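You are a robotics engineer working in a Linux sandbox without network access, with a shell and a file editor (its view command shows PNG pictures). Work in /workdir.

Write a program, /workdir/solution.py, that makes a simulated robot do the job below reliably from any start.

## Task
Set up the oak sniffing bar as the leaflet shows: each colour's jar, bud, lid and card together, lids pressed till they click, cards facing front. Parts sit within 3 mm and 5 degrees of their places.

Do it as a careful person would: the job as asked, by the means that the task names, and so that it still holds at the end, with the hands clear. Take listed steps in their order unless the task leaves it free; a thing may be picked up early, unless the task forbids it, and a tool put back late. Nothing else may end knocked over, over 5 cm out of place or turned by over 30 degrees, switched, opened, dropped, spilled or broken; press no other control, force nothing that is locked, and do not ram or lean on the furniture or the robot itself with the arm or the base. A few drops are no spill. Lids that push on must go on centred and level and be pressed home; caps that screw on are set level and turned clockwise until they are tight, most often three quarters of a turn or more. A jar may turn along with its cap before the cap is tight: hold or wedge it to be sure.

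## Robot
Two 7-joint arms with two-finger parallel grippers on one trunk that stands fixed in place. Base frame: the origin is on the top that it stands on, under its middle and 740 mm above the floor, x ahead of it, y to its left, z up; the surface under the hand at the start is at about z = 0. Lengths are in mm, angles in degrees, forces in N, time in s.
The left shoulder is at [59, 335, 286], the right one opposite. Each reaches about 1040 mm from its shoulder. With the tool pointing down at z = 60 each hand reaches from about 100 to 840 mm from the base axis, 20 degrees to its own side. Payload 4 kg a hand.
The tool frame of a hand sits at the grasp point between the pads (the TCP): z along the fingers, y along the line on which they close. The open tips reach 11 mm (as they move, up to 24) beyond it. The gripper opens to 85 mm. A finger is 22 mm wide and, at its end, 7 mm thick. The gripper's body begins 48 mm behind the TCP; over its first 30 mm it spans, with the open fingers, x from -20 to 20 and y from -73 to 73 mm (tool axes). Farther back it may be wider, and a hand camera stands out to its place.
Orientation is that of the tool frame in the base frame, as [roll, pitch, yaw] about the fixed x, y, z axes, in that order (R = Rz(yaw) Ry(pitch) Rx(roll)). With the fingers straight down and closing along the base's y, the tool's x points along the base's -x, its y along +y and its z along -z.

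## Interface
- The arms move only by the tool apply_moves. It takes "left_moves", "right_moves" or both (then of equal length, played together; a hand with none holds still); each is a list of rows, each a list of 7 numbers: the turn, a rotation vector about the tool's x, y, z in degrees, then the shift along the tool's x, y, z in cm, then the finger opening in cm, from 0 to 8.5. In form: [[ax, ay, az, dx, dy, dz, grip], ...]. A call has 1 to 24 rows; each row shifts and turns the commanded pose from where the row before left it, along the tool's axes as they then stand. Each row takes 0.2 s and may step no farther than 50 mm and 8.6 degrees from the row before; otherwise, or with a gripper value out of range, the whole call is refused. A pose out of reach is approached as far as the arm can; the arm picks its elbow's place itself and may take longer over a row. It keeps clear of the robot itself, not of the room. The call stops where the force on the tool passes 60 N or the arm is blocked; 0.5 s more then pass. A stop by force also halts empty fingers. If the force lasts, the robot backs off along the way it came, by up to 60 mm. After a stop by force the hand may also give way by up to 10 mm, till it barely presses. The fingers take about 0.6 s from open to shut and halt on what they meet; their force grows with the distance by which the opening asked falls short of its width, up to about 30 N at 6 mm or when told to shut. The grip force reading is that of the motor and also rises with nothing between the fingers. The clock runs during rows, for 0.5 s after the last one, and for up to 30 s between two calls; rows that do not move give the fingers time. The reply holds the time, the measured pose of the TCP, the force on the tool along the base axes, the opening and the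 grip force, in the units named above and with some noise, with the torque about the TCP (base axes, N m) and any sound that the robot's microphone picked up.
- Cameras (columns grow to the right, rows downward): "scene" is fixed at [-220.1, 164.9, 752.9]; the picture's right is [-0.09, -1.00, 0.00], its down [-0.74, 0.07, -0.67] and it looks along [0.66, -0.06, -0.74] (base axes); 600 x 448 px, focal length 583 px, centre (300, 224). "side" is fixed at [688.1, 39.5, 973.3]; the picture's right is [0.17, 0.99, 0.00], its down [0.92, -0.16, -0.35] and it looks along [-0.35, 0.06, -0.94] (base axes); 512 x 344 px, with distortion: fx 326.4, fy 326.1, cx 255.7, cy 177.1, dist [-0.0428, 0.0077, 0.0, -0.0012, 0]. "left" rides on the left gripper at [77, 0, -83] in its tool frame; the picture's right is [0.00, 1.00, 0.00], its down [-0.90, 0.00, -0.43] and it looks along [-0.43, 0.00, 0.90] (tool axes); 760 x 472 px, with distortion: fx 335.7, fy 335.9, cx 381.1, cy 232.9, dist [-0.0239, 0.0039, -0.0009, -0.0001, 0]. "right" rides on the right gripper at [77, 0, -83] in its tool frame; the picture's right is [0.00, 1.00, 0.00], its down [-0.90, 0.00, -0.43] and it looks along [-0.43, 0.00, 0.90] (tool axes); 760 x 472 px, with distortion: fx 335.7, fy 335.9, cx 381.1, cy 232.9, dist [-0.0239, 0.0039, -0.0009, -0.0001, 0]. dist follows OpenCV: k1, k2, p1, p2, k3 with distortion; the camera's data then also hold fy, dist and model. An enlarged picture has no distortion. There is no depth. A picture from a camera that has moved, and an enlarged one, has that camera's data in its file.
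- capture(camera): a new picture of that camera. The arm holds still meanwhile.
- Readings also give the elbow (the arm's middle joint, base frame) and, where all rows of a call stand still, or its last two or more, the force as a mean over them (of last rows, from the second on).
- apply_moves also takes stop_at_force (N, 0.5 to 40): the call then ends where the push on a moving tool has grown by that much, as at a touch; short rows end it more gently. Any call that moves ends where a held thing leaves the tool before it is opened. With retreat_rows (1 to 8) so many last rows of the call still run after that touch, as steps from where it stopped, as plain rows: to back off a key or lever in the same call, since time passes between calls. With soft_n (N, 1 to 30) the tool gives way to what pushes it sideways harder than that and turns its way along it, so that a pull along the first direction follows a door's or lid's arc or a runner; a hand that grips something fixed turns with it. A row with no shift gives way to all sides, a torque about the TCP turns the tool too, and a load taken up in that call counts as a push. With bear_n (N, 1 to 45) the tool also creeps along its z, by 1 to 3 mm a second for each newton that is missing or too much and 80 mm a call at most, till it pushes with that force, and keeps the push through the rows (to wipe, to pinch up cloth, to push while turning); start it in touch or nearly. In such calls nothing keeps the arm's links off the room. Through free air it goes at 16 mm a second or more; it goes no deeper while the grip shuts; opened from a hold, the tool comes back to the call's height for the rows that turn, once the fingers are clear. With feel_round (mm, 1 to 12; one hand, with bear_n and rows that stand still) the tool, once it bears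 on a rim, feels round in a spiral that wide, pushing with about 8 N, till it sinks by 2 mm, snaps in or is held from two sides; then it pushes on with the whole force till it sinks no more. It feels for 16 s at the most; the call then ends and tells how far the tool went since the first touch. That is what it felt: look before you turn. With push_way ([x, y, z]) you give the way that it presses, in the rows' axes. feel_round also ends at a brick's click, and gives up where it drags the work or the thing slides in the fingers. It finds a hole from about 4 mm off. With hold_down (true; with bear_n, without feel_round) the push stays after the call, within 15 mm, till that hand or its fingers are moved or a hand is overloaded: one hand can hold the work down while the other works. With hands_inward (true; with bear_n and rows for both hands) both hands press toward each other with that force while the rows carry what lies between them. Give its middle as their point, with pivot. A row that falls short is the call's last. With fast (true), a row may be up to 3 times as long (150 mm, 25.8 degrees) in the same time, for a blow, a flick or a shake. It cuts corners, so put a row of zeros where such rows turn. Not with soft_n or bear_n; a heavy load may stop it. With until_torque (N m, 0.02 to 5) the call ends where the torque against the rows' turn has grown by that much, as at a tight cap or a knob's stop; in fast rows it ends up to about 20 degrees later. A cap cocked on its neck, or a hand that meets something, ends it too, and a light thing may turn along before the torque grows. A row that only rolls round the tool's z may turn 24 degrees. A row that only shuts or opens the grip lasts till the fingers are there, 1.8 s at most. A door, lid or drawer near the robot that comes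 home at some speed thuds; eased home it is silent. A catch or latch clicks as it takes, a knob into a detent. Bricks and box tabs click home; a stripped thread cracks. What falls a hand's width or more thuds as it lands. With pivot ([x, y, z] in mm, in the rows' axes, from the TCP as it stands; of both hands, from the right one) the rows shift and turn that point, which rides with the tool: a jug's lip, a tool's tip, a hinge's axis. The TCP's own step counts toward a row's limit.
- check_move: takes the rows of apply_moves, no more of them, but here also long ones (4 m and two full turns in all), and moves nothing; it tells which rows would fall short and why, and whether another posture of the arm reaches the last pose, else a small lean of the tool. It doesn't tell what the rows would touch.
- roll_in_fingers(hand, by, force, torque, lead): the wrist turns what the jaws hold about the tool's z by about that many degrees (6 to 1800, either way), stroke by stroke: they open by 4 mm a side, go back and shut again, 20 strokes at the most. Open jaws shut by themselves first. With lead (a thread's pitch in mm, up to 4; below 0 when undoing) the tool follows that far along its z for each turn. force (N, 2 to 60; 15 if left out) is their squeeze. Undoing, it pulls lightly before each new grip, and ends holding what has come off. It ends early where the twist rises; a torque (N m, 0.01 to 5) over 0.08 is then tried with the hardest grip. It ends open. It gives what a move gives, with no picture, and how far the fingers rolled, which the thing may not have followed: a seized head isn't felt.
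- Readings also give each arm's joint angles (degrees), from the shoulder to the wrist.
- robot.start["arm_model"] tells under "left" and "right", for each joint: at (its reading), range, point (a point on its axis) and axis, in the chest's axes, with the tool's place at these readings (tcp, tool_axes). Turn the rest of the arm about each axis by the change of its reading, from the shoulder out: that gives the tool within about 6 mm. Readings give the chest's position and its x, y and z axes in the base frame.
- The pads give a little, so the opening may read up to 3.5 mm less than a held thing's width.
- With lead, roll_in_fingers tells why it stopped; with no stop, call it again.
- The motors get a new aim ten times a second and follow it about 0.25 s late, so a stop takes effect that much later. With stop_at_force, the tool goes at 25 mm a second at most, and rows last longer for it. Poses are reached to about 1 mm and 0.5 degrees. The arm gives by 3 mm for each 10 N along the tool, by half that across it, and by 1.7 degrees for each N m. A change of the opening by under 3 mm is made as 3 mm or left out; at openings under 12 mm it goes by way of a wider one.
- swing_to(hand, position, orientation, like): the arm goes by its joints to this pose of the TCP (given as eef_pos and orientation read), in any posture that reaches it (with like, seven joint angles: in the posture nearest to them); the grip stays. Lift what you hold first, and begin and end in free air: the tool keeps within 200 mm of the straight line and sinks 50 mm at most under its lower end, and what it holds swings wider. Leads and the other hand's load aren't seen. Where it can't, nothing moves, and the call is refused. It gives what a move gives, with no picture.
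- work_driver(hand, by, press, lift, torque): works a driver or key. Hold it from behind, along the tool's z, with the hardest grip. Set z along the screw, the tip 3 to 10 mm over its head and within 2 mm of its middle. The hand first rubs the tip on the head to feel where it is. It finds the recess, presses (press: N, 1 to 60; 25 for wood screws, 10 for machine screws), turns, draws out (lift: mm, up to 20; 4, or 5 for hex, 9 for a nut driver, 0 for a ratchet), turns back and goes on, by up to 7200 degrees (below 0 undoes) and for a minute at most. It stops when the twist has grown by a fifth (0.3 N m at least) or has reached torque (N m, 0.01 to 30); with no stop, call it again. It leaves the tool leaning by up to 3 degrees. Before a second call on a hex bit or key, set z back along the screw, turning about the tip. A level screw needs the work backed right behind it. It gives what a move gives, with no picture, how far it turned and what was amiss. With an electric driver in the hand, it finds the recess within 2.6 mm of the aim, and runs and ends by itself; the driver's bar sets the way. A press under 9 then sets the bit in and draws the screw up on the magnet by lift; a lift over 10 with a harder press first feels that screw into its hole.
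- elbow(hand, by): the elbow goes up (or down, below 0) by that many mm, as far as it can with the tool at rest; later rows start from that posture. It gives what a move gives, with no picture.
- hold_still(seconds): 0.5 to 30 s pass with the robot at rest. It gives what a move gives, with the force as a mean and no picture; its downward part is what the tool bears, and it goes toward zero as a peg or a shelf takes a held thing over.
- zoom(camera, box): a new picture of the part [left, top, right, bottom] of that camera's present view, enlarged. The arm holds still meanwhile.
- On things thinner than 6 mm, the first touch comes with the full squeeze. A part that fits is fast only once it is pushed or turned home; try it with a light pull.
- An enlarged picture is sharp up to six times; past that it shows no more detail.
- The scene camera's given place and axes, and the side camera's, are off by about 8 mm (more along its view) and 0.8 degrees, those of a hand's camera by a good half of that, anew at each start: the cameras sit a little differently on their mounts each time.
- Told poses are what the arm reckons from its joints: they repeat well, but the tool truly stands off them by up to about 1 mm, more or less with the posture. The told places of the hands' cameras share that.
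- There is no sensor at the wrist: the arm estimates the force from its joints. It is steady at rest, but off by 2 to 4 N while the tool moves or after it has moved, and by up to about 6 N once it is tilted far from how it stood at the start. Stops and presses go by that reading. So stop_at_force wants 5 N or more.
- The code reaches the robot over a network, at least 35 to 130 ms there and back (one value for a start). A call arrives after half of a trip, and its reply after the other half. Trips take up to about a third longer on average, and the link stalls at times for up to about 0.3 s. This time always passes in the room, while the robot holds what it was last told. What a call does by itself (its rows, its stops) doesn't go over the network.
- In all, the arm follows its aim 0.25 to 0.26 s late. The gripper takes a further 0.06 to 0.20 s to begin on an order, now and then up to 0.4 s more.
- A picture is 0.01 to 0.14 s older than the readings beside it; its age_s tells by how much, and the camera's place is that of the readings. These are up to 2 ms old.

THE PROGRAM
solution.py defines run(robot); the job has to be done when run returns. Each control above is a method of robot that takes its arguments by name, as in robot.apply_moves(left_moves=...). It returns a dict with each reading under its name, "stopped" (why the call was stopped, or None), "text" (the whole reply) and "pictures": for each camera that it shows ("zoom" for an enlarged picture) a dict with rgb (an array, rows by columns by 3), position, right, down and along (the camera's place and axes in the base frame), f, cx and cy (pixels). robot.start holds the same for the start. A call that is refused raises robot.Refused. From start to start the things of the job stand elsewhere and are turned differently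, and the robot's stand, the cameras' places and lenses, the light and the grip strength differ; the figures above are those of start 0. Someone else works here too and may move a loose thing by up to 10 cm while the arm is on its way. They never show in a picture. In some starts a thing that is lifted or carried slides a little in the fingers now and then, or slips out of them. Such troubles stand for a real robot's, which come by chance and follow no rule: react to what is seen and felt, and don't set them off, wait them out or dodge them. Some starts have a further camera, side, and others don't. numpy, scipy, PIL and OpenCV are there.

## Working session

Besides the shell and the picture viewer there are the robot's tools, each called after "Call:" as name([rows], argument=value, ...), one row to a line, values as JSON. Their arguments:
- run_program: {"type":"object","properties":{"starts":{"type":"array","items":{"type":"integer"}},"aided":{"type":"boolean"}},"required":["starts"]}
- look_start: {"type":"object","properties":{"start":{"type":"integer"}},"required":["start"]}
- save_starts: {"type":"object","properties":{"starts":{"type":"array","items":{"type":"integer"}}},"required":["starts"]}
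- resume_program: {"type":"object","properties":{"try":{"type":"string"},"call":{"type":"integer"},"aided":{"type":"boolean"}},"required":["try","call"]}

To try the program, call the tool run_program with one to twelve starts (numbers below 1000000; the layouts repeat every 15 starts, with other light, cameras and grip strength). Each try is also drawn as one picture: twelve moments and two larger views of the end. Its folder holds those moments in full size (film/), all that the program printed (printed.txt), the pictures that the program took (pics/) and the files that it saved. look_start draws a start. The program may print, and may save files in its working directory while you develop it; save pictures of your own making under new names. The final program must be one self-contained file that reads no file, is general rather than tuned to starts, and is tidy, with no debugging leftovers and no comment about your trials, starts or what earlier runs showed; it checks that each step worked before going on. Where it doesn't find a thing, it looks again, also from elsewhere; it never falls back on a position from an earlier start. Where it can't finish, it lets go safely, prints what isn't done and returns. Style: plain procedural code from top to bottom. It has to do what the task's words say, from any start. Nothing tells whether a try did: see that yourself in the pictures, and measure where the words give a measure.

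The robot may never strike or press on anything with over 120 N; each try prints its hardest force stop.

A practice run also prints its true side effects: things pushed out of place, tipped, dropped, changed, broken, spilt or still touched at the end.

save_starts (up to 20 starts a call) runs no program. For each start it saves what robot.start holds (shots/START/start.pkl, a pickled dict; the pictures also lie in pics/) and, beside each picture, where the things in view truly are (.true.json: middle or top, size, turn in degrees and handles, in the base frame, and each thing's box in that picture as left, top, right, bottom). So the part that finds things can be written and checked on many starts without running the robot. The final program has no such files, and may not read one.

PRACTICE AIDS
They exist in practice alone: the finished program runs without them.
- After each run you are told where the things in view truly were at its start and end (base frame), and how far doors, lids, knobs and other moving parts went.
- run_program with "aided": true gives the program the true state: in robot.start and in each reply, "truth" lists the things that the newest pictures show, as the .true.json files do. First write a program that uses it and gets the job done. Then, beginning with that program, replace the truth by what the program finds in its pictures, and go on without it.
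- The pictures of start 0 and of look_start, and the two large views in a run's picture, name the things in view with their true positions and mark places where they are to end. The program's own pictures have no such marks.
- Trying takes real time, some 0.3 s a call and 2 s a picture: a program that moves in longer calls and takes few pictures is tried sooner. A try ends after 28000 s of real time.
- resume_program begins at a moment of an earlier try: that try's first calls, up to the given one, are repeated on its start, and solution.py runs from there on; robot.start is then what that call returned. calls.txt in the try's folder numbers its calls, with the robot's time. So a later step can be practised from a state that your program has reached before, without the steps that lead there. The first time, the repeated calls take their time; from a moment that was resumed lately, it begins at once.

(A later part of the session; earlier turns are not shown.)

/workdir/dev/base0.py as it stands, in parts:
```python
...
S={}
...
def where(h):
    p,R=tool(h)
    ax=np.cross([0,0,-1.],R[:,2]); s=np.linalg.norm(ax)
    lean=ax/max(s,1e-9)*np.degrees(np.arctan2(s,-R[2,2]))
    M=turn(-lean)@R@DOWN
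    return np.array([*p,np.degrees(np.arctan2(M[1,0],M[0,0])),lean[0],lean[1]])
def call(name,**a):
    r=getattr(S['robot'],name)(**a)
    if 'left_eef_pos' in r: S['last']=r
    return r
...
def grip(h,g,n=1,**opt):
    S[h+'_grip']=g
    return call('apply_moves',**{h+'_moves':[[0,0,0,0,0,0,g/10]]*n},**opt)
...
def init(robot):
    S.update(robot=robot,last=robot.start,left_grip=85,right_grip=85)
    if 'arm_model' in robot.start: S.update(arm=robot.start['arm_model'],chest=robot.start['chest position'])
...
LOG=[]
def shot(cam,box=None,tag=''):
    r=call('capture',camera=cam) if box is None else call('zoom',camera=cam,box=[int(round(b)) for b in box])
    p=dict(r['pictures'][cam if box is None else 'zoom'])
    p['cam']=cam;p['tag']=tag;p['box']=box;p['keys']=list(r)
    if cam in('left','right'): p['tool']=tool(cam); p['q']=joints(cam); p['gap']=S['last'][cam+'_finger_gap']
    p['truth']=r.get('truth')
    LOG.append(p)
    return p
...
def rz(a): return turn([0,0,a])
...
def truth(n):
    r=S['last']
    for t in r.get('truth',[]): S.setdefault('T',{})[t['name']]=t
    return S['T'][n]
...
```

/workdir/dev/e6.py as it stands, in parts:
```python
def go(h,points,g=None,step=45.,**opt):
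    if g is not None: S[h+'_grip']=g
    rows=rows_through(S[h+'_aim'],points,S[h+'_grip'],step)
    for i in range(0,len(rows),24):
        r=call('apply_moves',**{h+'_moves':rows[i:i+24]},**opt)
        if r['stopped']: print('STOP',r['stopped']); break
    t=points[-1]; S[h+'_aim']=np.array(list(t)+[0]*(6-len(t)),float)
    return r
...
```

View /workdir/runs/015_start7/film.png

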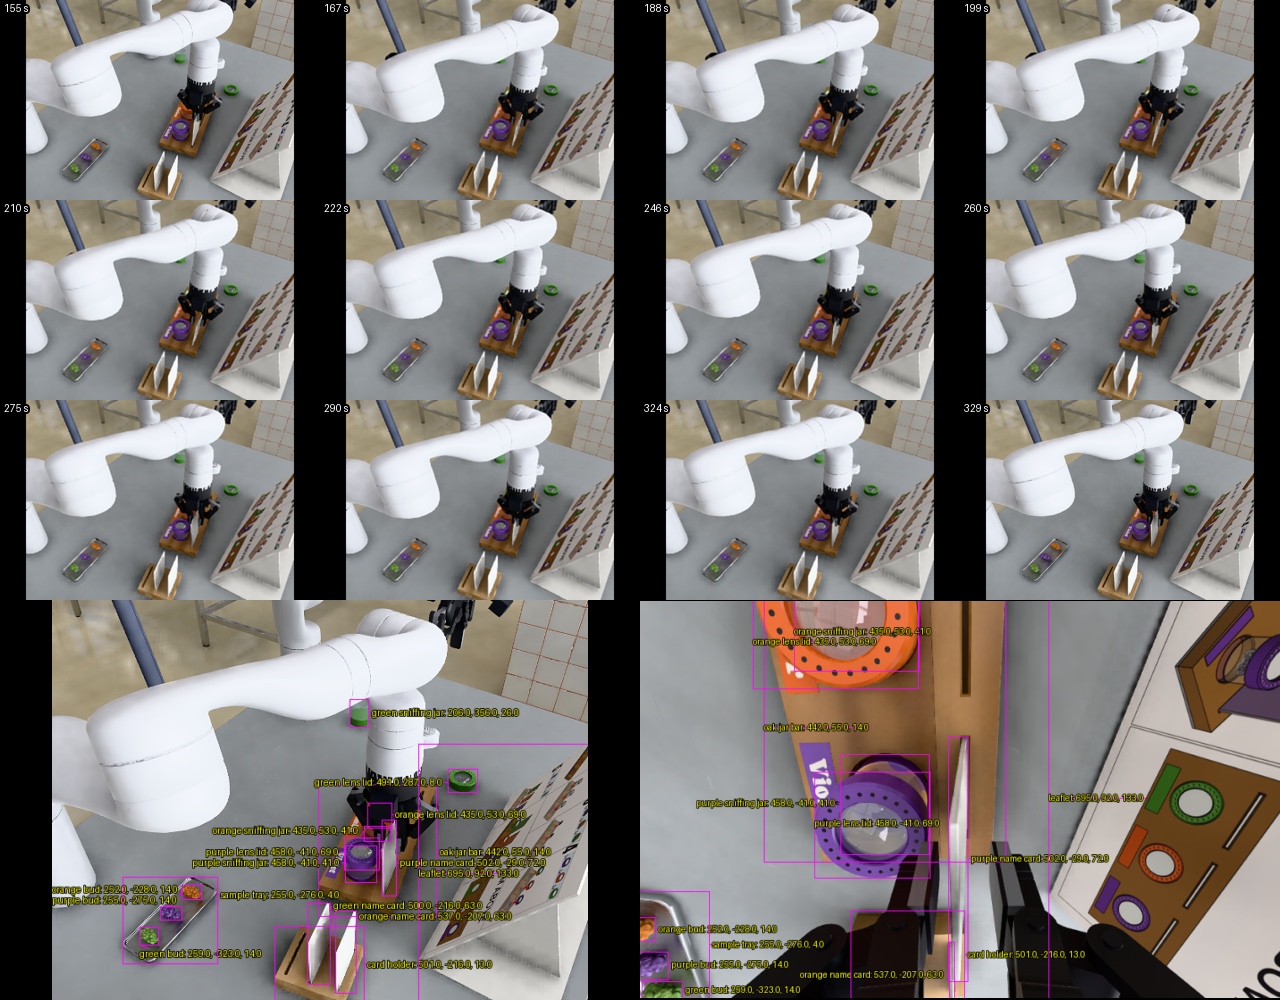

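```bash
cd /workdir; ls runs/015_start7 runs/015_start7/film start0 start0/pics shots/7 shots/7/pics; cat shots/7/pics/*scene.true.json | head -c 2500; cat dev/e5.py | head -3; cat runs/011_start7/printed.txt runs/012_start7/printed.txt runs/013_start7/printed.txt | cut -c1-220
```

```text
runs/015_start7:
calls.txt
film
film.png
printed.txt
solution.py

runs/015_start7/film:
00_155s.png
01_167s.png
02_188s.png
03_199s.png
04_210s.png
05_222s.png
06_246s.png
07_260s.png
08_275s.png
09_290s.png
10_324s.png
11_329s.png

shots/7:
pics
start.pkl

shots/7/pics:
000_left.json
000_left.png
000_left.true.json
000_right.json
000_right.png
000_right.true.json
000_scene.json
000_scene.png
000_scene.true.json
000_side.json
000_side.png
000_side.true.json

start0:
pics

start0/pics:
000_left.json
000_left.png
000_right.json
000_right.png
000_scene.json
000_scene.png
000_side.json
000_side.png
{"time_s": 0.0, "things": [{"name": "oak jar bar", "centre": [442.0, 55.0, 14.0], "size": [300.0, 124.0, 27.0], "yaw": -76.0, "tilt": 0, "foot_top_z": [0.0, 27.0], "box": [298, 194, 430, 354]}, {"name": "green sniffing jar", "centre": [206.0, 356.0, 26.0], "size": [50.0, 50.0, 52.0], "yaw": -114.0, "tilt": 0, "foot_top_z": [0.0, 52.0], "box": [333, 108, 358, 142]}, {"name": "green bud", "centre": [259.0, -323.0, 14.0], "size": [34.0, 22.0, 19.0], "yaw": -6.0, "tilt": 0, "foot_top_z": [4.0, 23.0], "box": [98, 366, 119, 386]}, {"name": "green name card", "centre": [500.0, -216.0, 63.0], "size": [70.0, 3.0, 115.0], "yaw": -76.0, "tilt": 1, "foot_top_z": [5.0, 120.0], "box": [286, 339, 311, 429]}, {"name": "orange sniffing jar", "centre": [403.0, 293.0, 26.0], "size": [50.0, 50.0, 52.0], "yaw": -96.0, "tilt": 0, "foot_top_z": [0.0, 52.0], "box": [403, 155, 433, 194]}, {"name": "orange bud", "centre":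 [252.0, -228.0, 14.0], "size": [34.0, 22.0, 19.0], "yaw": 8.0, "tilt": 0, "foot_top_z": [4.0, 23.0], "box": [145, 319, 167, 335]}, {"name": "orange name card", "centre": [537.0, -207.0, 63.0], "size": [70.0, 3.0, 115.0], "yaw": -76.0, "tilt": 1, "foot_top_z": [5.0, 120.0], "box": [316, 348, 341, 440]}, {"name": "purple sniffing jar", "centre": [292.0, 244.0, 26.0], "size": [50.0, 50.0, 52.0], "yaw": -84.0, "tilt": 0, "foot_top_z": [0.0, 52.0], "box": [338, 148, 366, 186]}, {"name": "purple bud", "centre": [255.0, -275.0, 14.0], "size": [34.0, 22.0, 19.0], "yaw": 22.0, "tilt": 0, "foot_top_z": [4.0, 23.0], "box": [121, 343, 145, 358]}, {"name": "purple name card", "centre": [463.0, -225.0, 63.0], "size": [70.0, 3.0, 115.0], "yaw": -76.0, "tilt": 1, "foot_top_z": [5.0, 120.0], "box": [256, 330, 283, 419]}, {"name": "green lens lid", "centre": [491.0, 287.0, 8.0], "size": [56.0, 56.0, 16.0], "yaw": -85.0, "tilt": 0, "foot_top_z": [0.0, 16.0], "box": [443, 189, 476, 215]}, {"name": "orange lens lid", "centre": [348.0, 370.0, 8.0], "size": [56.0, 56.0, 16.0], "yaw": -76.0, "tilt": 0, "foot_top_z": [0.0, 16.0], "box": [395, 141, 424, 164]}, {"name": "purple lens lid", "centre": [552.0, 377.0, 8.0], "size": [56.0, 56.0, 16.0], "yaw": -113.0, "tilt": 0, "foot_top_z": [0.0, 16.0], "box": [494, 175, 528, 200]}, {"name": "leaflet", "centre": [695.0, 92.0, 133.0], "size": [420.0, 193.0, 265.0], "yaw": -87.0, "tilt": 0, "foot_top_z": [0.0, 265.0], "box": [410, 161, 600, 448]}, {"name": "card holder", "centre": [499.0, -216.0, 13.0], "size": [92.0, 100.0, 26.0], "yaw": -76.0, "def run(robot):
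    init(robot); h='right'; n='purple name card'; S['right_grip']=0
    w=where(h); W=np.array([441.8,54.6,0])+rz(-76.15)@[96,42,0]; y=-76.15
start [505.4  -28.5  125.1  -76.    -0.29  -0.07] F [-0.7, -1.1, 0.4] gap 2.8 26.7 t 157.6
    true purple name card [506.0, -28.0, 73.0] -76.0 0 [15.0, 130.0]
held [506.0, -28.0, 73.0] 0 [15.0, 130.0] 2.8 [505.5 -28.5 125.1] [-0.29 -0.07]
open13 [506.0, -28.0, 73.0] 0 [15.0, 130.0] 12.8 [505.5 -28.6 125.1] [-0.29 -0.07]
open13 [506.0, -28.0, 73.0] 0 [15.0, 130.0] 12.8 [505.5 -28.5 125.1] [-0.29 -0.07]
close4.5 [506.0, -28.0, 73.0] 0 [15.0, 130.0] 4.0 [505.5 -28.5 125.1] [-0.29 -0.07]
close4.5 [506.0, -28.0, 73.0] 0 [15.0, 130.0] 4.0 [505.5 -28.5 125.1] [-0.29 -0.07]
open13 [506.0, -28.0, 73.0] 0 [15.0, 130.0] 12.8 [505.5 -28.5 125.1] [-0.29 -0.07]
open13 [506.0, -28.0, 73.0] 0 [15.0, 130.0] 12.8 [505.5 -28.5 125.1] [-0.29 -0.07]
close4.5 [506.0, -28.0, 73.0] 0 [15.0, 130.0] 4.0 [505.5 -28.5 125. ] [-0.29 -0.07]
close4.5 [506.0, -28.0, 73.0] 0 [15.0, 130.0] 4.0 [505.5 -28.6 125. ] [-0.29 -0.07]
up [510.0, -28.0, 72.0] 5 [15.0, 130.0] 4.0 [505.2 -29.3 161.3] [0.17 0.15]
up [510.0, -28.0, 72.0] 5 [15.0, 130.0] 4.0 [505.2 -29.3 161.3] [0.17 0.15]
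up [510.0, -28.0, 72.0] 5 [15.0, 130.0] 4.0 [505.2 -29.2 161.3] [0.17 0.15]
up [510.0, -28.0, 72.0] 5 [15.0, 130.0] 4.0 [505.2 -29.3 161.3] [0.17 0.15]
away [510.0, -28.0, 72.0] 5 [15.0, 130.0] 24.8 [505.5 -28.8 195.1] [0.17 0.15]
away [510.0, -28.0, 72.0] 5 [15.0, 130.0] 24.8 [505.5 -28.8 195.1] [0.17 0.15]
(13, 28) off 0.0: held 0(1) y -0.14 lean [-0.29 -0.07] open 3(-3) open 5(-4) wait 5(-4) up 5(-4) later 5(-4)
(28,) off 0.0: held 0(0) y -0.02 lean [0.07 0.12] open 5(-4) wait 5(-4) up 5(-4) later 5(-4)
(13, 28) off 0.0: held 0(1) y 0.08 lean [-0.17 -0.15] open 2(-2) open 5(-4) wait 5(-4) up 5(-4) later 5(-4)
(28,) off 0.0: held 0(0) y -0.65 lean [0.1  0.02] open 5(-4) wait 5(-4) up 5(-4) later 5(-4)
(13, 28) off 0.8: held 0(1) y 0.29 lean [0.05 0.22] open 1(2) open 1(2) wait 1(2) up 1(2) later 1(2)
(28,) off 0.8: held 0(1) y 0.32 lean [-0.15 -0.24] open 5(4) wait 5(4) up 5(4) later 5(4)
(13, 28) off -0.8: held 0(0) y -0.75 lean [-0.27 -0.17] open 3(3) open 5(4) wait 5(4) up 5(4) later 5(4)
(28,) off -0.8: held 0(-1) y -0.92 lean [0.1  0.02] open 5(-4) wait 5(-4) up 5(-4) later 5(-4)
(13, 28) off 1.6: held 1(2) y 1.00 lean [-0.07  0.29] open 1(2) open 1(2) wait 1(2) up 1(2) later 1(2)
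(13, 28) off -1.6: held 1(-1) y -1.55 lean [ 0.36 -0.22] open 3(-3) open 5(-4) wait 5(-4) up 5(-4) later 5(-4)
off 0.0: held 0(1) y -0.14 open 3(-3) cage 4.0 0(1) wait 0(1) open 5(-4) up 5(-4) later 5(-4)
off 0.0: held 0(1) y -0.09 open 1(-1) cage 4.0 0(1) wait 0(1) open 0(1) up 0(1) later 0(1)
off 0.8: held 0(1) y -0.14 open 3(-3) cage 4.0 0(1) wait 0(1) open 5(5) up 5(5) later 5(5)
off -0.8: held 0(1) y -0.33 open 3(3) cage 4.0 0(-0) wait 0(1) open 5(5) up 5(5) later 5(5)
off 1.6: held 1(2) y 1.21 open 2(-2) cage 4.0 1(2) wait 1(2) open 1(2) up 1(2) later 1(2)
off -1.6: held 0(-1) y -1.18 open 3(-3) cage 4.0 0(1) wait 0(1) open 5(-4) up 5(-4) later 5(-4)
off 0.0: held 0(1) y -0.19 open 3(3) cage 6.0 1(-1) wait 1(-1) open 5(-4) up 5(-4) later 5(-4)
off 0.0: held 0(0) y -0.58 open 0(1) cage 6.0 0(1) wait 0(1) open 0(1) up 0(1) later 0(1)
off 0.8: held 0(1) y 0.34 open 3(3) cage 6.0 0(1) wait 0(-1) open 5(-4) up 5(-4) later 5(-4)
off -0.8: held 0(1) y -0.36 open 3(3) cage 6.0 1(-1) wait 1(-1) open 5(-4) up 5(-4) later 5(-4)
off 1.6: held 0(2) y 0.66 open 3(3) cage 6.0 1(2) wait 2(2) open 5(4) up 5(4) later 5(4)
off -1.6: held 1(-1) y -1.67 open 3(-3) cage 6.0 0(1) wait 2(-2) open 5(-4) up 5(-4) later 5(-4)
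```

```bash
cd /workdir; head -c 600 runs/014_start7/calls.txt; tail -12 runs/014_start7/calls.txt | cut -c1-150; cat > /tmp/v.py <<'E'
import pickle,numpy as np
from PIL import Image
L=pickle.load(open('runs/014_start7/log.pkl','rb'))
print(L[0]['rgb'].shape,L[0]['f'],L[0]['keys'],{k:v for k,v in L[0].items() if k not in('rgb','truth')})
print([t for t in L[0]['truth'] if 'purple name' in t['name']] if L[0]['truth'] else None)
for p in L:
    r=p['rgb'][-12:].astype(float).mean(0).min(1); k=np.where(r[280:]>185)[0]+280
    print(p['tag'],k[0],k[-1],end=' | ')
Image.fromarray(np.hstack([L[i]['rgb'][50:200,310:400] for i in(0,1,3,4,6,9,12,13)])).resize((1800,375),Image.BICUBIC).save('dev/m1.png')
E
python3 /tmp/v.py
```

```text
1 1.1 s apply_moves
2 2.2 s apply_moves
3 10.1 s swing_to
4 18.1 s swing_to
5 21.5 s apply_moves
6 21.6 s capture
7 22.9 s apply_moves
8 24.5 s apply_moves
9 27.4 s apply_moves
10 27.5 s capture
11 27.5 s zoom
12 29.8 s apply_moves
13 30.8 s apply_moves
14 31.7 s apply_moves
15 31.7 s capture
16 34.2 s apply_moves
17 34.3 s capture
18 35.4 s apply_moves
19 36.9 s apply_moves
20 39.4 s apply_moves
21 39.4 s capture
22 39.5 s zoom
23 41.8 s apply_moves
24 42.7 s apply_moves
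25 43.7 s apply_moves
26 43.7 s capture
27 46.4 s apply_moves
28 53.8 s apply_moves
29 53.8 s capture
30 54.7 s apply_moves143 169.1 s zoom
144 169.1 s zoom
145 169.2 s zoom
146 169.2 s zoom
147 169.3 s zoom
148 169.3 s zoom
149 170.3 s apply_moves
150 170.3 s zoom
151 170.3 s zoom
152 170.4 s zoom
153 171.4 s apply_moves
154 171.4 s zoom
(473, 760, 3) 1155.4 ['stopped', 'text', '3.44 times; it has an f, cx and cy of its own', 'truth', 'pictures'] {'position': array([487.1,  46.7, 208.6]), 'right': array([9.705e-01, 2.410e-01, 3.000e-04]), 'down': array([ 0.2167, -0.8732,  0.4364]), 'along': array([ 0.1054, -0.4235, -0.8998]), 'f': 1155.4, 'cx': 348.9, 'cy': 322.1, 'age_s': 0.033, 'cam': 'right', 'tag': 'held', 'box': [280, 140, 500, 276], 'keys': ['stopped', 'text', '3.44 times; it has an f, cx and cy of its own', 'truth', 'pictures'], 'tool': (array([505.4, -28.5, 125.1]), array([[-2.41918579e-01,  9.70295726e-01,  1.26669430e-03],
       [ 9.70282426e-01,  2.41921896e-01, -5.08043333e-03],
       [-5.23596383e-03, -1.22731686e-16, -9.99986292e-01]])), 'q': array([  0.6,  69.6, -84.6,  80.6,  69.1,  88.5,  24.2]), 'gap': 2.8}
[{'name': 'purple name card', 'centre': [506.0, -28.0, 73.0], 'size': [70.0, 3.0, 115.0], 'yaw': -76.0, 'tilt': 0, 'foot_top_z': [15.0, 130.0]}]
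held 350 389 | open 361 462 | open 361 461 | cage 336 375 | cage 347 389 | cage 347 651 | cage 325 639 | cage 325 365 | cage 328 368 | open2 280 361 | open2 280 361 | open2 280 361 | held 350 389 | open 354 419 | open 355 419 | cage 355 398 | cage 367 415 | cage 355 415 | cage 357 414 | cage 357 414 | cage 366 413 | open2 280 361 | open2 280 361 | open2 280 361 | held 350 389 | open 280 759 | open 280 362 | cage 360 406 | cage 351 391 | cage 324 364 | cage 325 364 | cage 325 365 | cage 325 365 | open2 280 362 | open2 280 362 | open2 280 362 | held 350 389 | 
```

View /workdir/dev/m1.png

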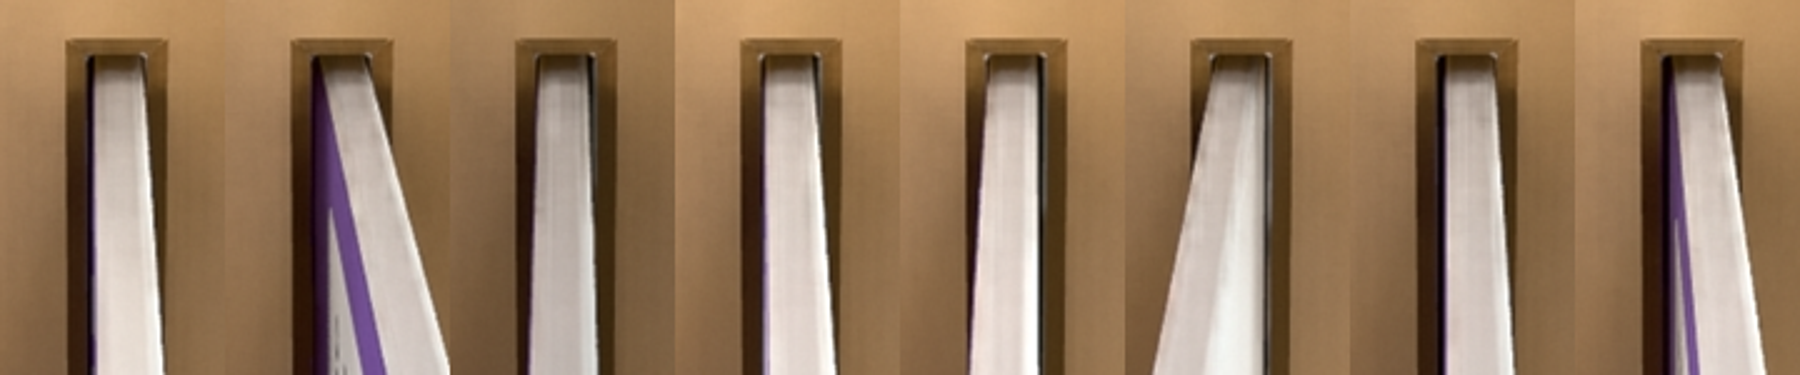

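```bash
cd /workdir; python3 - <<'E'
s=open('dev/e6.py').read()
open('dev/go.py','w').write(s[:s.index('def run')])
E
cat > dev/e7.py <<'E'
def run(robot):
    init(robot); h='right'; n='purple name card'; S['right_grip']=0
    w=where(h); W=np.array([441.8,54.6,0])+rz(-76.15)@[96,42,0]; y=-76.15
    S[h+'_aim']=w.copy()
    ex=rz(y)[:,0]; ey=rz(y)[:,1]; z=w[2]
    def st():
        t=truth(n); return (t['tilt'],round(float((np.array(t['centre'])-W)@ey),1))
    def P(dy,dz=0,lean=0,dx=0): return [*(W+ey*dy+ex*dx+[0,0,z+dz])[:3],y,*(-lean*ex)[:2]]
    rng=np.random.default_rng(1); D=[]
    def film(tag):
        p=shot(h,[300,140,480,276],tag); p['rgb']=p['rgb'][:,200:560].copy(); p['cx']-=200; return p
    for rep in range(70):
        foot=rng.uniform(-1.2,1.2); lean=rng.uniform(-1.3,1.3); dz=rng.choice([-1.5,0,1]); dx=rng.choice([-1,0,1]); wait=rng.choice([0,2])
        go(h,[P(0)],step=2); grip(h,0); go(h,[P(0,3),P(foot+110*np.radians(lean),dz,lean,dx)],step=1.5)
        if wait: call('hold_still',seconds=2)
        a=st(); ww=where(h); F=np.array(S['last'][h+'_ft_force']); film('held')
        grip(h,22); film('open'); c=st(); call('hold_still',seconds=1); film('later'); 
        D.append(dict(foot=foot,lean=lean,dz=dz,dx=dx,wait=wait,w=ww,F=F,a=a,c=c,d=st()))
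        print(rep,'foot %.1f lean %.1f'%(foot,lean),dz,dx,wait,'hand',((ww[:3]-W)@rz(y)).round(1),(F@rz(y)).round(1),a,c,st(),'   <<<<' if st()[0]<3 else '')
    pickle.dump((LOG,D),open('log.pkl','wb'))
    print('\n'*3)
E
cat dev/base0.py dev/go.py dev/e7.py > solution.py
```

```text
(no output)
```

Call:
resume_program(try="runs/010_start7", call=105, aided=true)

```text
start 7: the program ran to its end; ended at 693 s after 600 calls; force stops 0; side effects: none; picture: runs/016_start7/film.png
truly, at the start (base frame, mm): oak jar bar middle [442.0, 55.0, 14.0], turned -76.0 degrees; green sniffing jar middle [206.0, 356.0, 26.0], turned -114.0 degrees; green bud middle [259.0, -323.0, 14.0], turned -6.0 degrees; green name card middle [500.0, -216.0, 63.0], turned -76.0 degrees; orange sniffing jar middle [403.0, 293.0, 26.0], turned -96.0 degrees; orange bud middle [252.0, -228.0, 14.0], turned 8.0 degrees; orange name card middle [537.0, -207.0, 63.0], turned -76.0 degrees; purple sniffing jar middle [292.0, 244.0, 26.0], turned -84.0 degrees; purple bud middle [255.0, -275.0, 14.0], turned 22.0 degrees; purple name card middle [463.0, -225.0, 63.0], turned -76.0 degrees; green lens lid middle [491.0, 287.0, 8.0], turned -85.0 degrees; orange lens lid middle [348.0, 370.0, 8.0], turned -76.0 degrees; purple lens lid middle [552.0, 377.0, 8.0], turned -113.0 degrees; leaflet middle [695.0, 92.0, 133.0], turned -87.0 degrees; card holder middle [499.0, -216.0, 13.0], turned -76.0 degrees; sample tray middle [255.0, -276.0, 4.0], turned -86.0 degrees
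truly, at the end (base frame, mm): oak jar bar middle [442.0, 55.0, 14.0], turned -76.0 degrees; green sniffing jar middle [206.0, 356.0, 26.0], turned -114.0 degrees; green bud middle [259.0, -323.0, 14.0], turned -6.0 degrees; green name card middle [500.0, -216.0, 63.0], turned -76.0 degrees; orange sniffing jar middle [435.0, 53.0, 41.0], turned -94.0 degrees; orange bud middle [252.0, -228.0, 14.0], turned 8.0 degrees; orange name card middle [537.0, -207.0, 63.0], turned -76.0 degrees; purple sniffing jar middle [458.0, -41.0, 41.0], turned -87.0 degrees; purple bud middle [255.0, -275.0, 14.0], turned 22.0 degrees; purple name card middle [502.0, -28.0, 72.0], turned -76.0 degrees; green lens lid middle [491.0, 287.0, 8.0], turned -85.0 degrees; orange lens lid middle [435.0, 53.0, 69.0], turned -70.0 degrees; purple lens lid middle [458.0, -41.0, 69.0], turned -116.0 degrees; card holder middle [501.0, -216.0, 13.0], turned -76.0 degrees; leaflet middle [695.0, 92.0, 133.0], turned -87.0 degrees; sample tray middle [255.0, -276.0, 4.0], turned -86.0 degrees
 (1, 1.8) (1, 0.8) (1, 0.8)    <<<<
46 foot 1.1 lean 0.3 1.0 1 2 hand [  1.    1.9 126.6] [-1.1 -1.6 -1.2] (1, 1.8) (5, 4.7) (5, 4.7) 
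47 foot -0.5 lean -0.3 0.0 1 2 hand [  1.   -0.8 126.4] [-0.   0.8  1.1] (0, -0.4) (5, -3.6) (5, -3.6) 
48 foot -0.7 lean 1.3 1.0 1 2 hand [  1.4   2.4 126.4] [ 0.5 -0.8  0.4] (1, 1.5) (5, 4.7) (5, 4.7) 
49 foot 0.3 lean -0.3 0.0 0 0 hand [  1.1   0.2 126. ] [ 0.1 -0.8 -0.3] (0, 0.6) (5, -3.6) (5, -3.6) 
50 foot 0.0 lean -1.3 -1.5 0 2 hand [ -0.1  -1.5 126.1] [-0.7 -0.   3.1] (1, -0.4) (5, -3.6) (5, -3.6) 
51 foot -0.5 lean 0.6 1.0 1 0 hand [  1.2   1.  127.5] [ 0.3  0.4 -1.4] (1, 1.5) (5, 4.7) (5, 4.7) 
52 foot -0.7 lean 1.1 0.0 -1 2 hand [ -0.3   2.  126.1] [ 2.  -2.   0.4] (1, 1.8) (1, 1.8) (1, 1.8)    <<<<
53 foot 1.2 lean -0.6 -1.5 -1 2 hand [ -0.2   0.6 125.8] [2.4 0.  0.4] (0, 0.8) (5, 4.9) (5, 4.9) 
54 foot 0.3 lean 0.8 1.0 0 0 hand [  0.3   2.  126.8] [ 1.  -2.5  0.5] (1, 1.8) (5, 4.7) (5, 4.7) 
55 foot 0.6 lean -1.2 0.0 -1 0 hand [ -0.8  -1.7 126.4] [-0.   0.7  1.1] (1, -0.2) (5, 4.9) (5, 4.9) 
56 foot -0.3 lean -0.1 1.0 -1 0 hand [ -0.2   0.1 126.7] [1.4 1.  0.5] (0, 0.8) (1, 1.8) (1, 1.8)    <<<<
57 foot 0.1 lean -0.3 -1.5 1 2 hand [  1.1  -0.  125.7] [1.1 0.3 2. ] (0, 0.6) (5, -3.6) (5, -3.6) 
58 foot 0.3 lean 0.9 -1.5 1 0 hand [  0.8   2.8 126.5] [ 1.4 -2.7  5.6] (2, 2.5) (1, 1.5) (1, 1.5)    <<<<
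59 foot -0.5 lean 0.7 0.0 1 0 hand [  0.7   1.6 126.8] [-2.9 -1.9 -0.3] (1, 1.3) (1, 1.5) (1, 1.5)    <<<<
60 foot -1.0 lean 1.2 0.0 0 2 hand [  0.7   1.9 126.4] [ 1.7 -0.9 -0.3] (1, 1.5) (1, 1.5) (1, 1.5)    <<<<
61 foot 0.1 lean 0.3 1.0 0 0 hand [  0.4   1.2 127.2] [-1.  -3.5  0. ] (1, 1.5) (1, 1.8) (1, 1.8)    <<<<
62 foot -0.8 lean 0.5 0.0 0 2 hand [  0.5   0.6 126.2] [ 0.5  0.1 -0.4] (0, 0.6) (5, 4.7) (5, 4.7) 
63 foot 1.1 lean -0.9 -1.5 1 2 hand [  0.9  -0.3 126.2] [-1.8 -2.1  1.6] (0, 0.6) (5, 4.7) (5, 4.7) 
64 foot -0.9 lean 0.6 1.0 -1 0 hand [ -1.    0.3 127.1] [ 1.1  0.  -0.4] (0, 0.8) (5, 4.9) (5, 4.9) 
65 foot -1.1 lean -0.8 -1.5 1 0 hand [  1.1  -2.1 125.9] [0.3 0.8 2.5] (1, -0.4) (5, -3.6) (5, -3.6) 
66 foot 0.1 lean -0.1 1.0 1 0 hand [  1.1   0.7 127.5] [2.3 0.4 0.4] (0, 0.6) (5, 4.7) (5, 4.7) 
67 foot 0.7 lean 0.4 1.0 0 2 hand [  0.3   1.9 127.7] [ 0.3 -0.2 -0.3] (1, 1.5) (5, 4.7) (5, 4.7) 
68 foot 1.1 lean -1.2 -1.5 -1 2 hand [ -0.4  -1.1 126.1] [ 0.4 -0.4  3.3] (1, -0.2) (0, 0.8) (0, 0.8)    <<<<
69 foot -1.0 lean 0.3 0.0 -1 0 hand [ -0.3   0.4 126.3] [1.6 1.6 0.8] (0, 0.8) (5, -3.3) (5, -3.3)
```

```bash
cd /workdir; cat > /tmp/v.py <<'E'
import pickle,numpy as np,sys,cv2
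from PIL import Image
L,D=pickle.load(open('runs/016_start7/log.pkl','rb'))
print(L[0]['rgb'].shape)
def band(p,r0,r1,lo,hi):
    im=p['rgb'][r0:r1].astype(float).mean(0); r=im.min(1)
    k=np.where(r[lo:hi]>150)[0]+lo
    return (k[0],k[-1]) if len(k) else (0,0)
for i,d in enumerate(D):
    a,b,c=L[3*i:3*i+3]
    if d['d'][0]<3: print(i,d['dz'],d['dx'],d['wait'],'%.1f %.1f'%(d['foot'],d['lean']),d['a'],d['d'],[band(p,-14,-4,0,260) for p in(a,b,c)],[band(p,95,100,90,230) for p in(a,b,c)])
ok=[i for i,d in enumerate(D) if d['d'][0]<3]
print(len(ok))
Image.fromarray(np.vstack([np.hstack([L[3*i+k]['rgb'][50:,90:220] for i in ok[:14]]) for k in (0,2)])).save('dev/m1.png')
E
python3 /tmp/v.py
```

```text
(473, 360, 3)
0 -1.5 -1 2 0.0 1.2 (1, 1.8) (1, 1.8) [(np.int64(150), np.int64(190)), (np.int64(148), np.int64(193)), (np.int64(148), np.int64(192))] [(np.int64(147), np.int64(167)), (np.int64(147), np.int64(167)), (np.int64(147), np.int64(167))]
5 0.0 -1 2 -0.7 -0.6 (1, -0.4) (0, -0.2) [(np.int64(149), np.int64(189)), (np.int64(151), np.int64(214)), (np.int64(150), np.int64(207))] [(np.int64(149), np.int64(168)), (np.int64(152), np.int64(170)), (np.int64(151), np.int64(170))]
11 0.0 1 2 -1.1 0.4 (0, 0.3) (0, 0.6) [(np.int64(149), np.int64(189)), (np.int64(144), np.int64(184)), (np.int64(143), np.int64(183))] [(np.int64(150), np.int64(168)), (np.int64(147), np.int64(167)), (np.int64(147), np.int64(167))]
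13 0.0 -1 0 0.0 0.7 (1, 0.6) (1, 1.5) [(np.int64(150), np.int64(190)), (np.int64(150), np.int64(211)), (np.int64(150), np.int64(211))] [(np.int64(148), np.int64(167)), (np.int64(149), np.int64(167)), (np.int64(149), np.int64(167))]
14 1.0 1 2 0.8 0.5 (1, 1.3) (2, 1.8) [(np.int64(147), np.int64(190)), (np.int64(145), np.int64(207)), (np.int64(145), np.int64(207))] [(np.int64(146), np.int64(165)), (np.int64(145), np.int64(165)), (np.int64(145), np.int64(165))]
16 1.0 1 0 0.9 0.9 (1, 1.5) (1, 1.8) [(np.int64(147), np.int64(190)), (np.int64(148), np.int64(191)), (np.int64(148), np.int64(191))] [(np.int64(147), np.int64(167)), (np.int64(147), np.int64(167)), (np.int64(147), np.int64(168))]
18 1.0 -1 0 0.5 0.9 (1, 1.5) (1, 1.5) [(np.int64(147), np.int64(190)), (np.int64(148), np.int64(198)), (np.int64(148), np.int64(198))] [(np.int64(147), np.int64(166)), (np.int64(147), np.int64(166)), (np.int64(148), np.int64(166))]
20 0.0 1 2 -0.8 -0.0 (0, 0.3) (1, -0.6) [(np.int64(149), np.int64(189)), (np.int64(128), np.int64(169)), (np.int64(128), np.int64(168))] [(np.int64(149), np.int64(168)), (np.int64(148), np.int64(167)), (np.int64(147), np.int64(167))]
25 -1.5 -1 2 -0.3 -0.5 (0, -0.2) (0, 0.8) [(np.int64(149), np.int64(190)), (np.int64(153), np.int64(206)), (np.int64(149), np.int64(202))] [(np.int64(149), np.int64(168)), (np.int64(153), np.int64(169)), (np.int64(150), np.int64(168))]
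28 0.0 0 0 -0.3 0.6 (1, 0.8) (1, 1.8) [(np.int64(147), np.int64(191)), (np.int64(148), np.int64(206)), (np.int64(148), np.int64(206))] [(np.int64(146), np.int64(166)), (np.int64(148), np.int64(167)), (np.int64(148), np.int64(167))]
30 1.0 -1 2 -0.4 0.1 (0, 0.8) (0, 0.6) [(np.int64(150), np.int64(190)), (np.int64(139), np.int64(179)), (np.int64(146), np.int64(186))] [(np.int64(148), np.int64(168)), (np.int64(150), np.int64(168)), (np.int64(153), np.int64(168))]
32 -1.5 1 2 -0.6 0.7 (1, 1.5) (1, 1.5) [(np.int64(147), np.int64(190)), (np.int64(145), np.int64(190)), (np.int64(145), np.int64(189))] [(np.int64(146), np.int64(165)), (np.int64(143), np.int64(162)), (np.int64(142), np.int64(162))]
34 0.0 1 2 -0.1 0.2 (0, 0.3) (1, 1.5) [(np.int64(150), np.int64(190)), (np.int64(146), np.int64(204)), (np.int64(146), np.int64(204))] [(np.int64(146), np.int64(165)), (np.int64(145), np.int64(165)), (np.int64(146), np.int64(165))]
35 1.0 0 0 -0.3 -0.1 (0, 0.6) (2, 1.8) [(np.int64(149), np.int64(190)), (np.int64(151), np.int64(238)), (np.int64(151), np.int64(238))] [(np.int64(148), np.int64(167)), (np.int64(151), np.int64(170)), (np.int64(151), np.int64(170))]
39 0.0 0 2 1.0 0.5 (1, 1.8) (1, 1.8) [(np.int64(144), np.int64(191)), (np.int64(138), np.int64(256)), (np.int64(139), np.int64(257))] [(np.int64(143), np.int64(163)), (np.int64(136), np.int64(155)), (np.int64(136), np.int64(156))]
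40 0.0 -1 0 -1.0 -0.0 (1, -0.2) (1, 1.8) [(np.int64(150), np.int64(190)), (np.int64(150), np.int64(225)), (np.int64(150), np.int64(224))] [(np.int64(148), np.int64(168)), (np.int64(151), np.int64(169)), (np.int64(151), np.int64(169))]
41 -1.5 1 0 0.0 0.7 (1, 1.5) (2, 2.5) [(np.int64(145), np.int64(191)), (np.int64(145), np.int64(207)), (np.int64(146), np.int64(209))] [(np.int64(145), np.int64(164)), (np.int64(144), np.int64(163)), (np.int64(145), np.int64(164))]
45 0.0 0 0 -0.6 0.9 (1, 1.8) (1, 0.8) [(np.int64(147), np.int64(190)), (np.int64(146), np.int64(191)), (np.int64(147), np.int64(191))] [(np.int64(147), np.int64(167)), (np.int64(146), np.int64(166)), (np.int64(147), np.int64(167))]
52 0.0 -1 2 -0.7 1.1 (1, 1.8) (1, 1.8) [(np.int64(147), np.int64(191)), (np.int64(147), np.int64(192)), (np.int64(147), np.int64(193))] [(np.int64(146), np.int64(165)), (np.int64(146), np.int64(165)), (np.int64(146), np.int64(165))]
56 1.0 -1 0 -0.3 -0.1 (0, 0.8) (1, 1.8) [(np.int64(147), np.int64(190)), (np.int64(143), np.int64(199)), (np.int64(144), np.int64(199))] [(np.int64(147), np.int64(166)), (np.int64(142), np.int64(161)), (np.int64(142), np.int64(161))]
58 -1.5 1 0 0.3 0.9 (2, 2.5) (1, 1.5) [(np.int64(145), np.int64(191)), (np.int64(147), np.int64(190)), (np.int64(147), np.int64(191))] [(np.int64(144), np.int64(164)), (np.int64(146), np.int64(165)), (np.int64(146), np.int64(165))]
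59 0.0 1 0 -0.5 0.7 (1, 1.3) (1, 1.5) [(np.int64(146), np.int64(191)), (np.int64(146), np.int64(185)), (np.int64(146), np.int64(186))] [(np.int64(146), np.int64(164)), (np.int64(142), np.int64(162)), (np.int64(142), np.int64(162))]
60 0.0 0 2 -1.0 1.2 (1, 1.5) (1, 1.5) [(np.int64(150), np.int64(190)), (np.int64(152), np.int64(192)), (np.int64(149), np.int64(192))] [(np.int64(148), np.int64(167)), (np.int64(148), np.int64(167)), (np.int64(148), np.int64(168))]
61 1.0 0 0 0.1 0.3 (1, 1.5) (1, 1.8) [(np.int64(146), np.int64(190)), (np.int64(147), np.int64(204)), (np.int64(147), np.int64(204))] [(np.int64(145), np.int64(164)), (np.int64(146), np.int64(165)), (np.int64(146), np.int64(165))]
68 -1.5 -1 2 1.1 -1.2 (1, -0.2) (0, 0.8) [(np.int64(146), np.int64(191)), (np.int64(138), np.int64(197)), (np.int64(138), np.int64(258))] [(np.int64(145), np.int64(164)), (np.int64(135), np.int64(154)), (np.int64(135), np.int64(154))]
25
```

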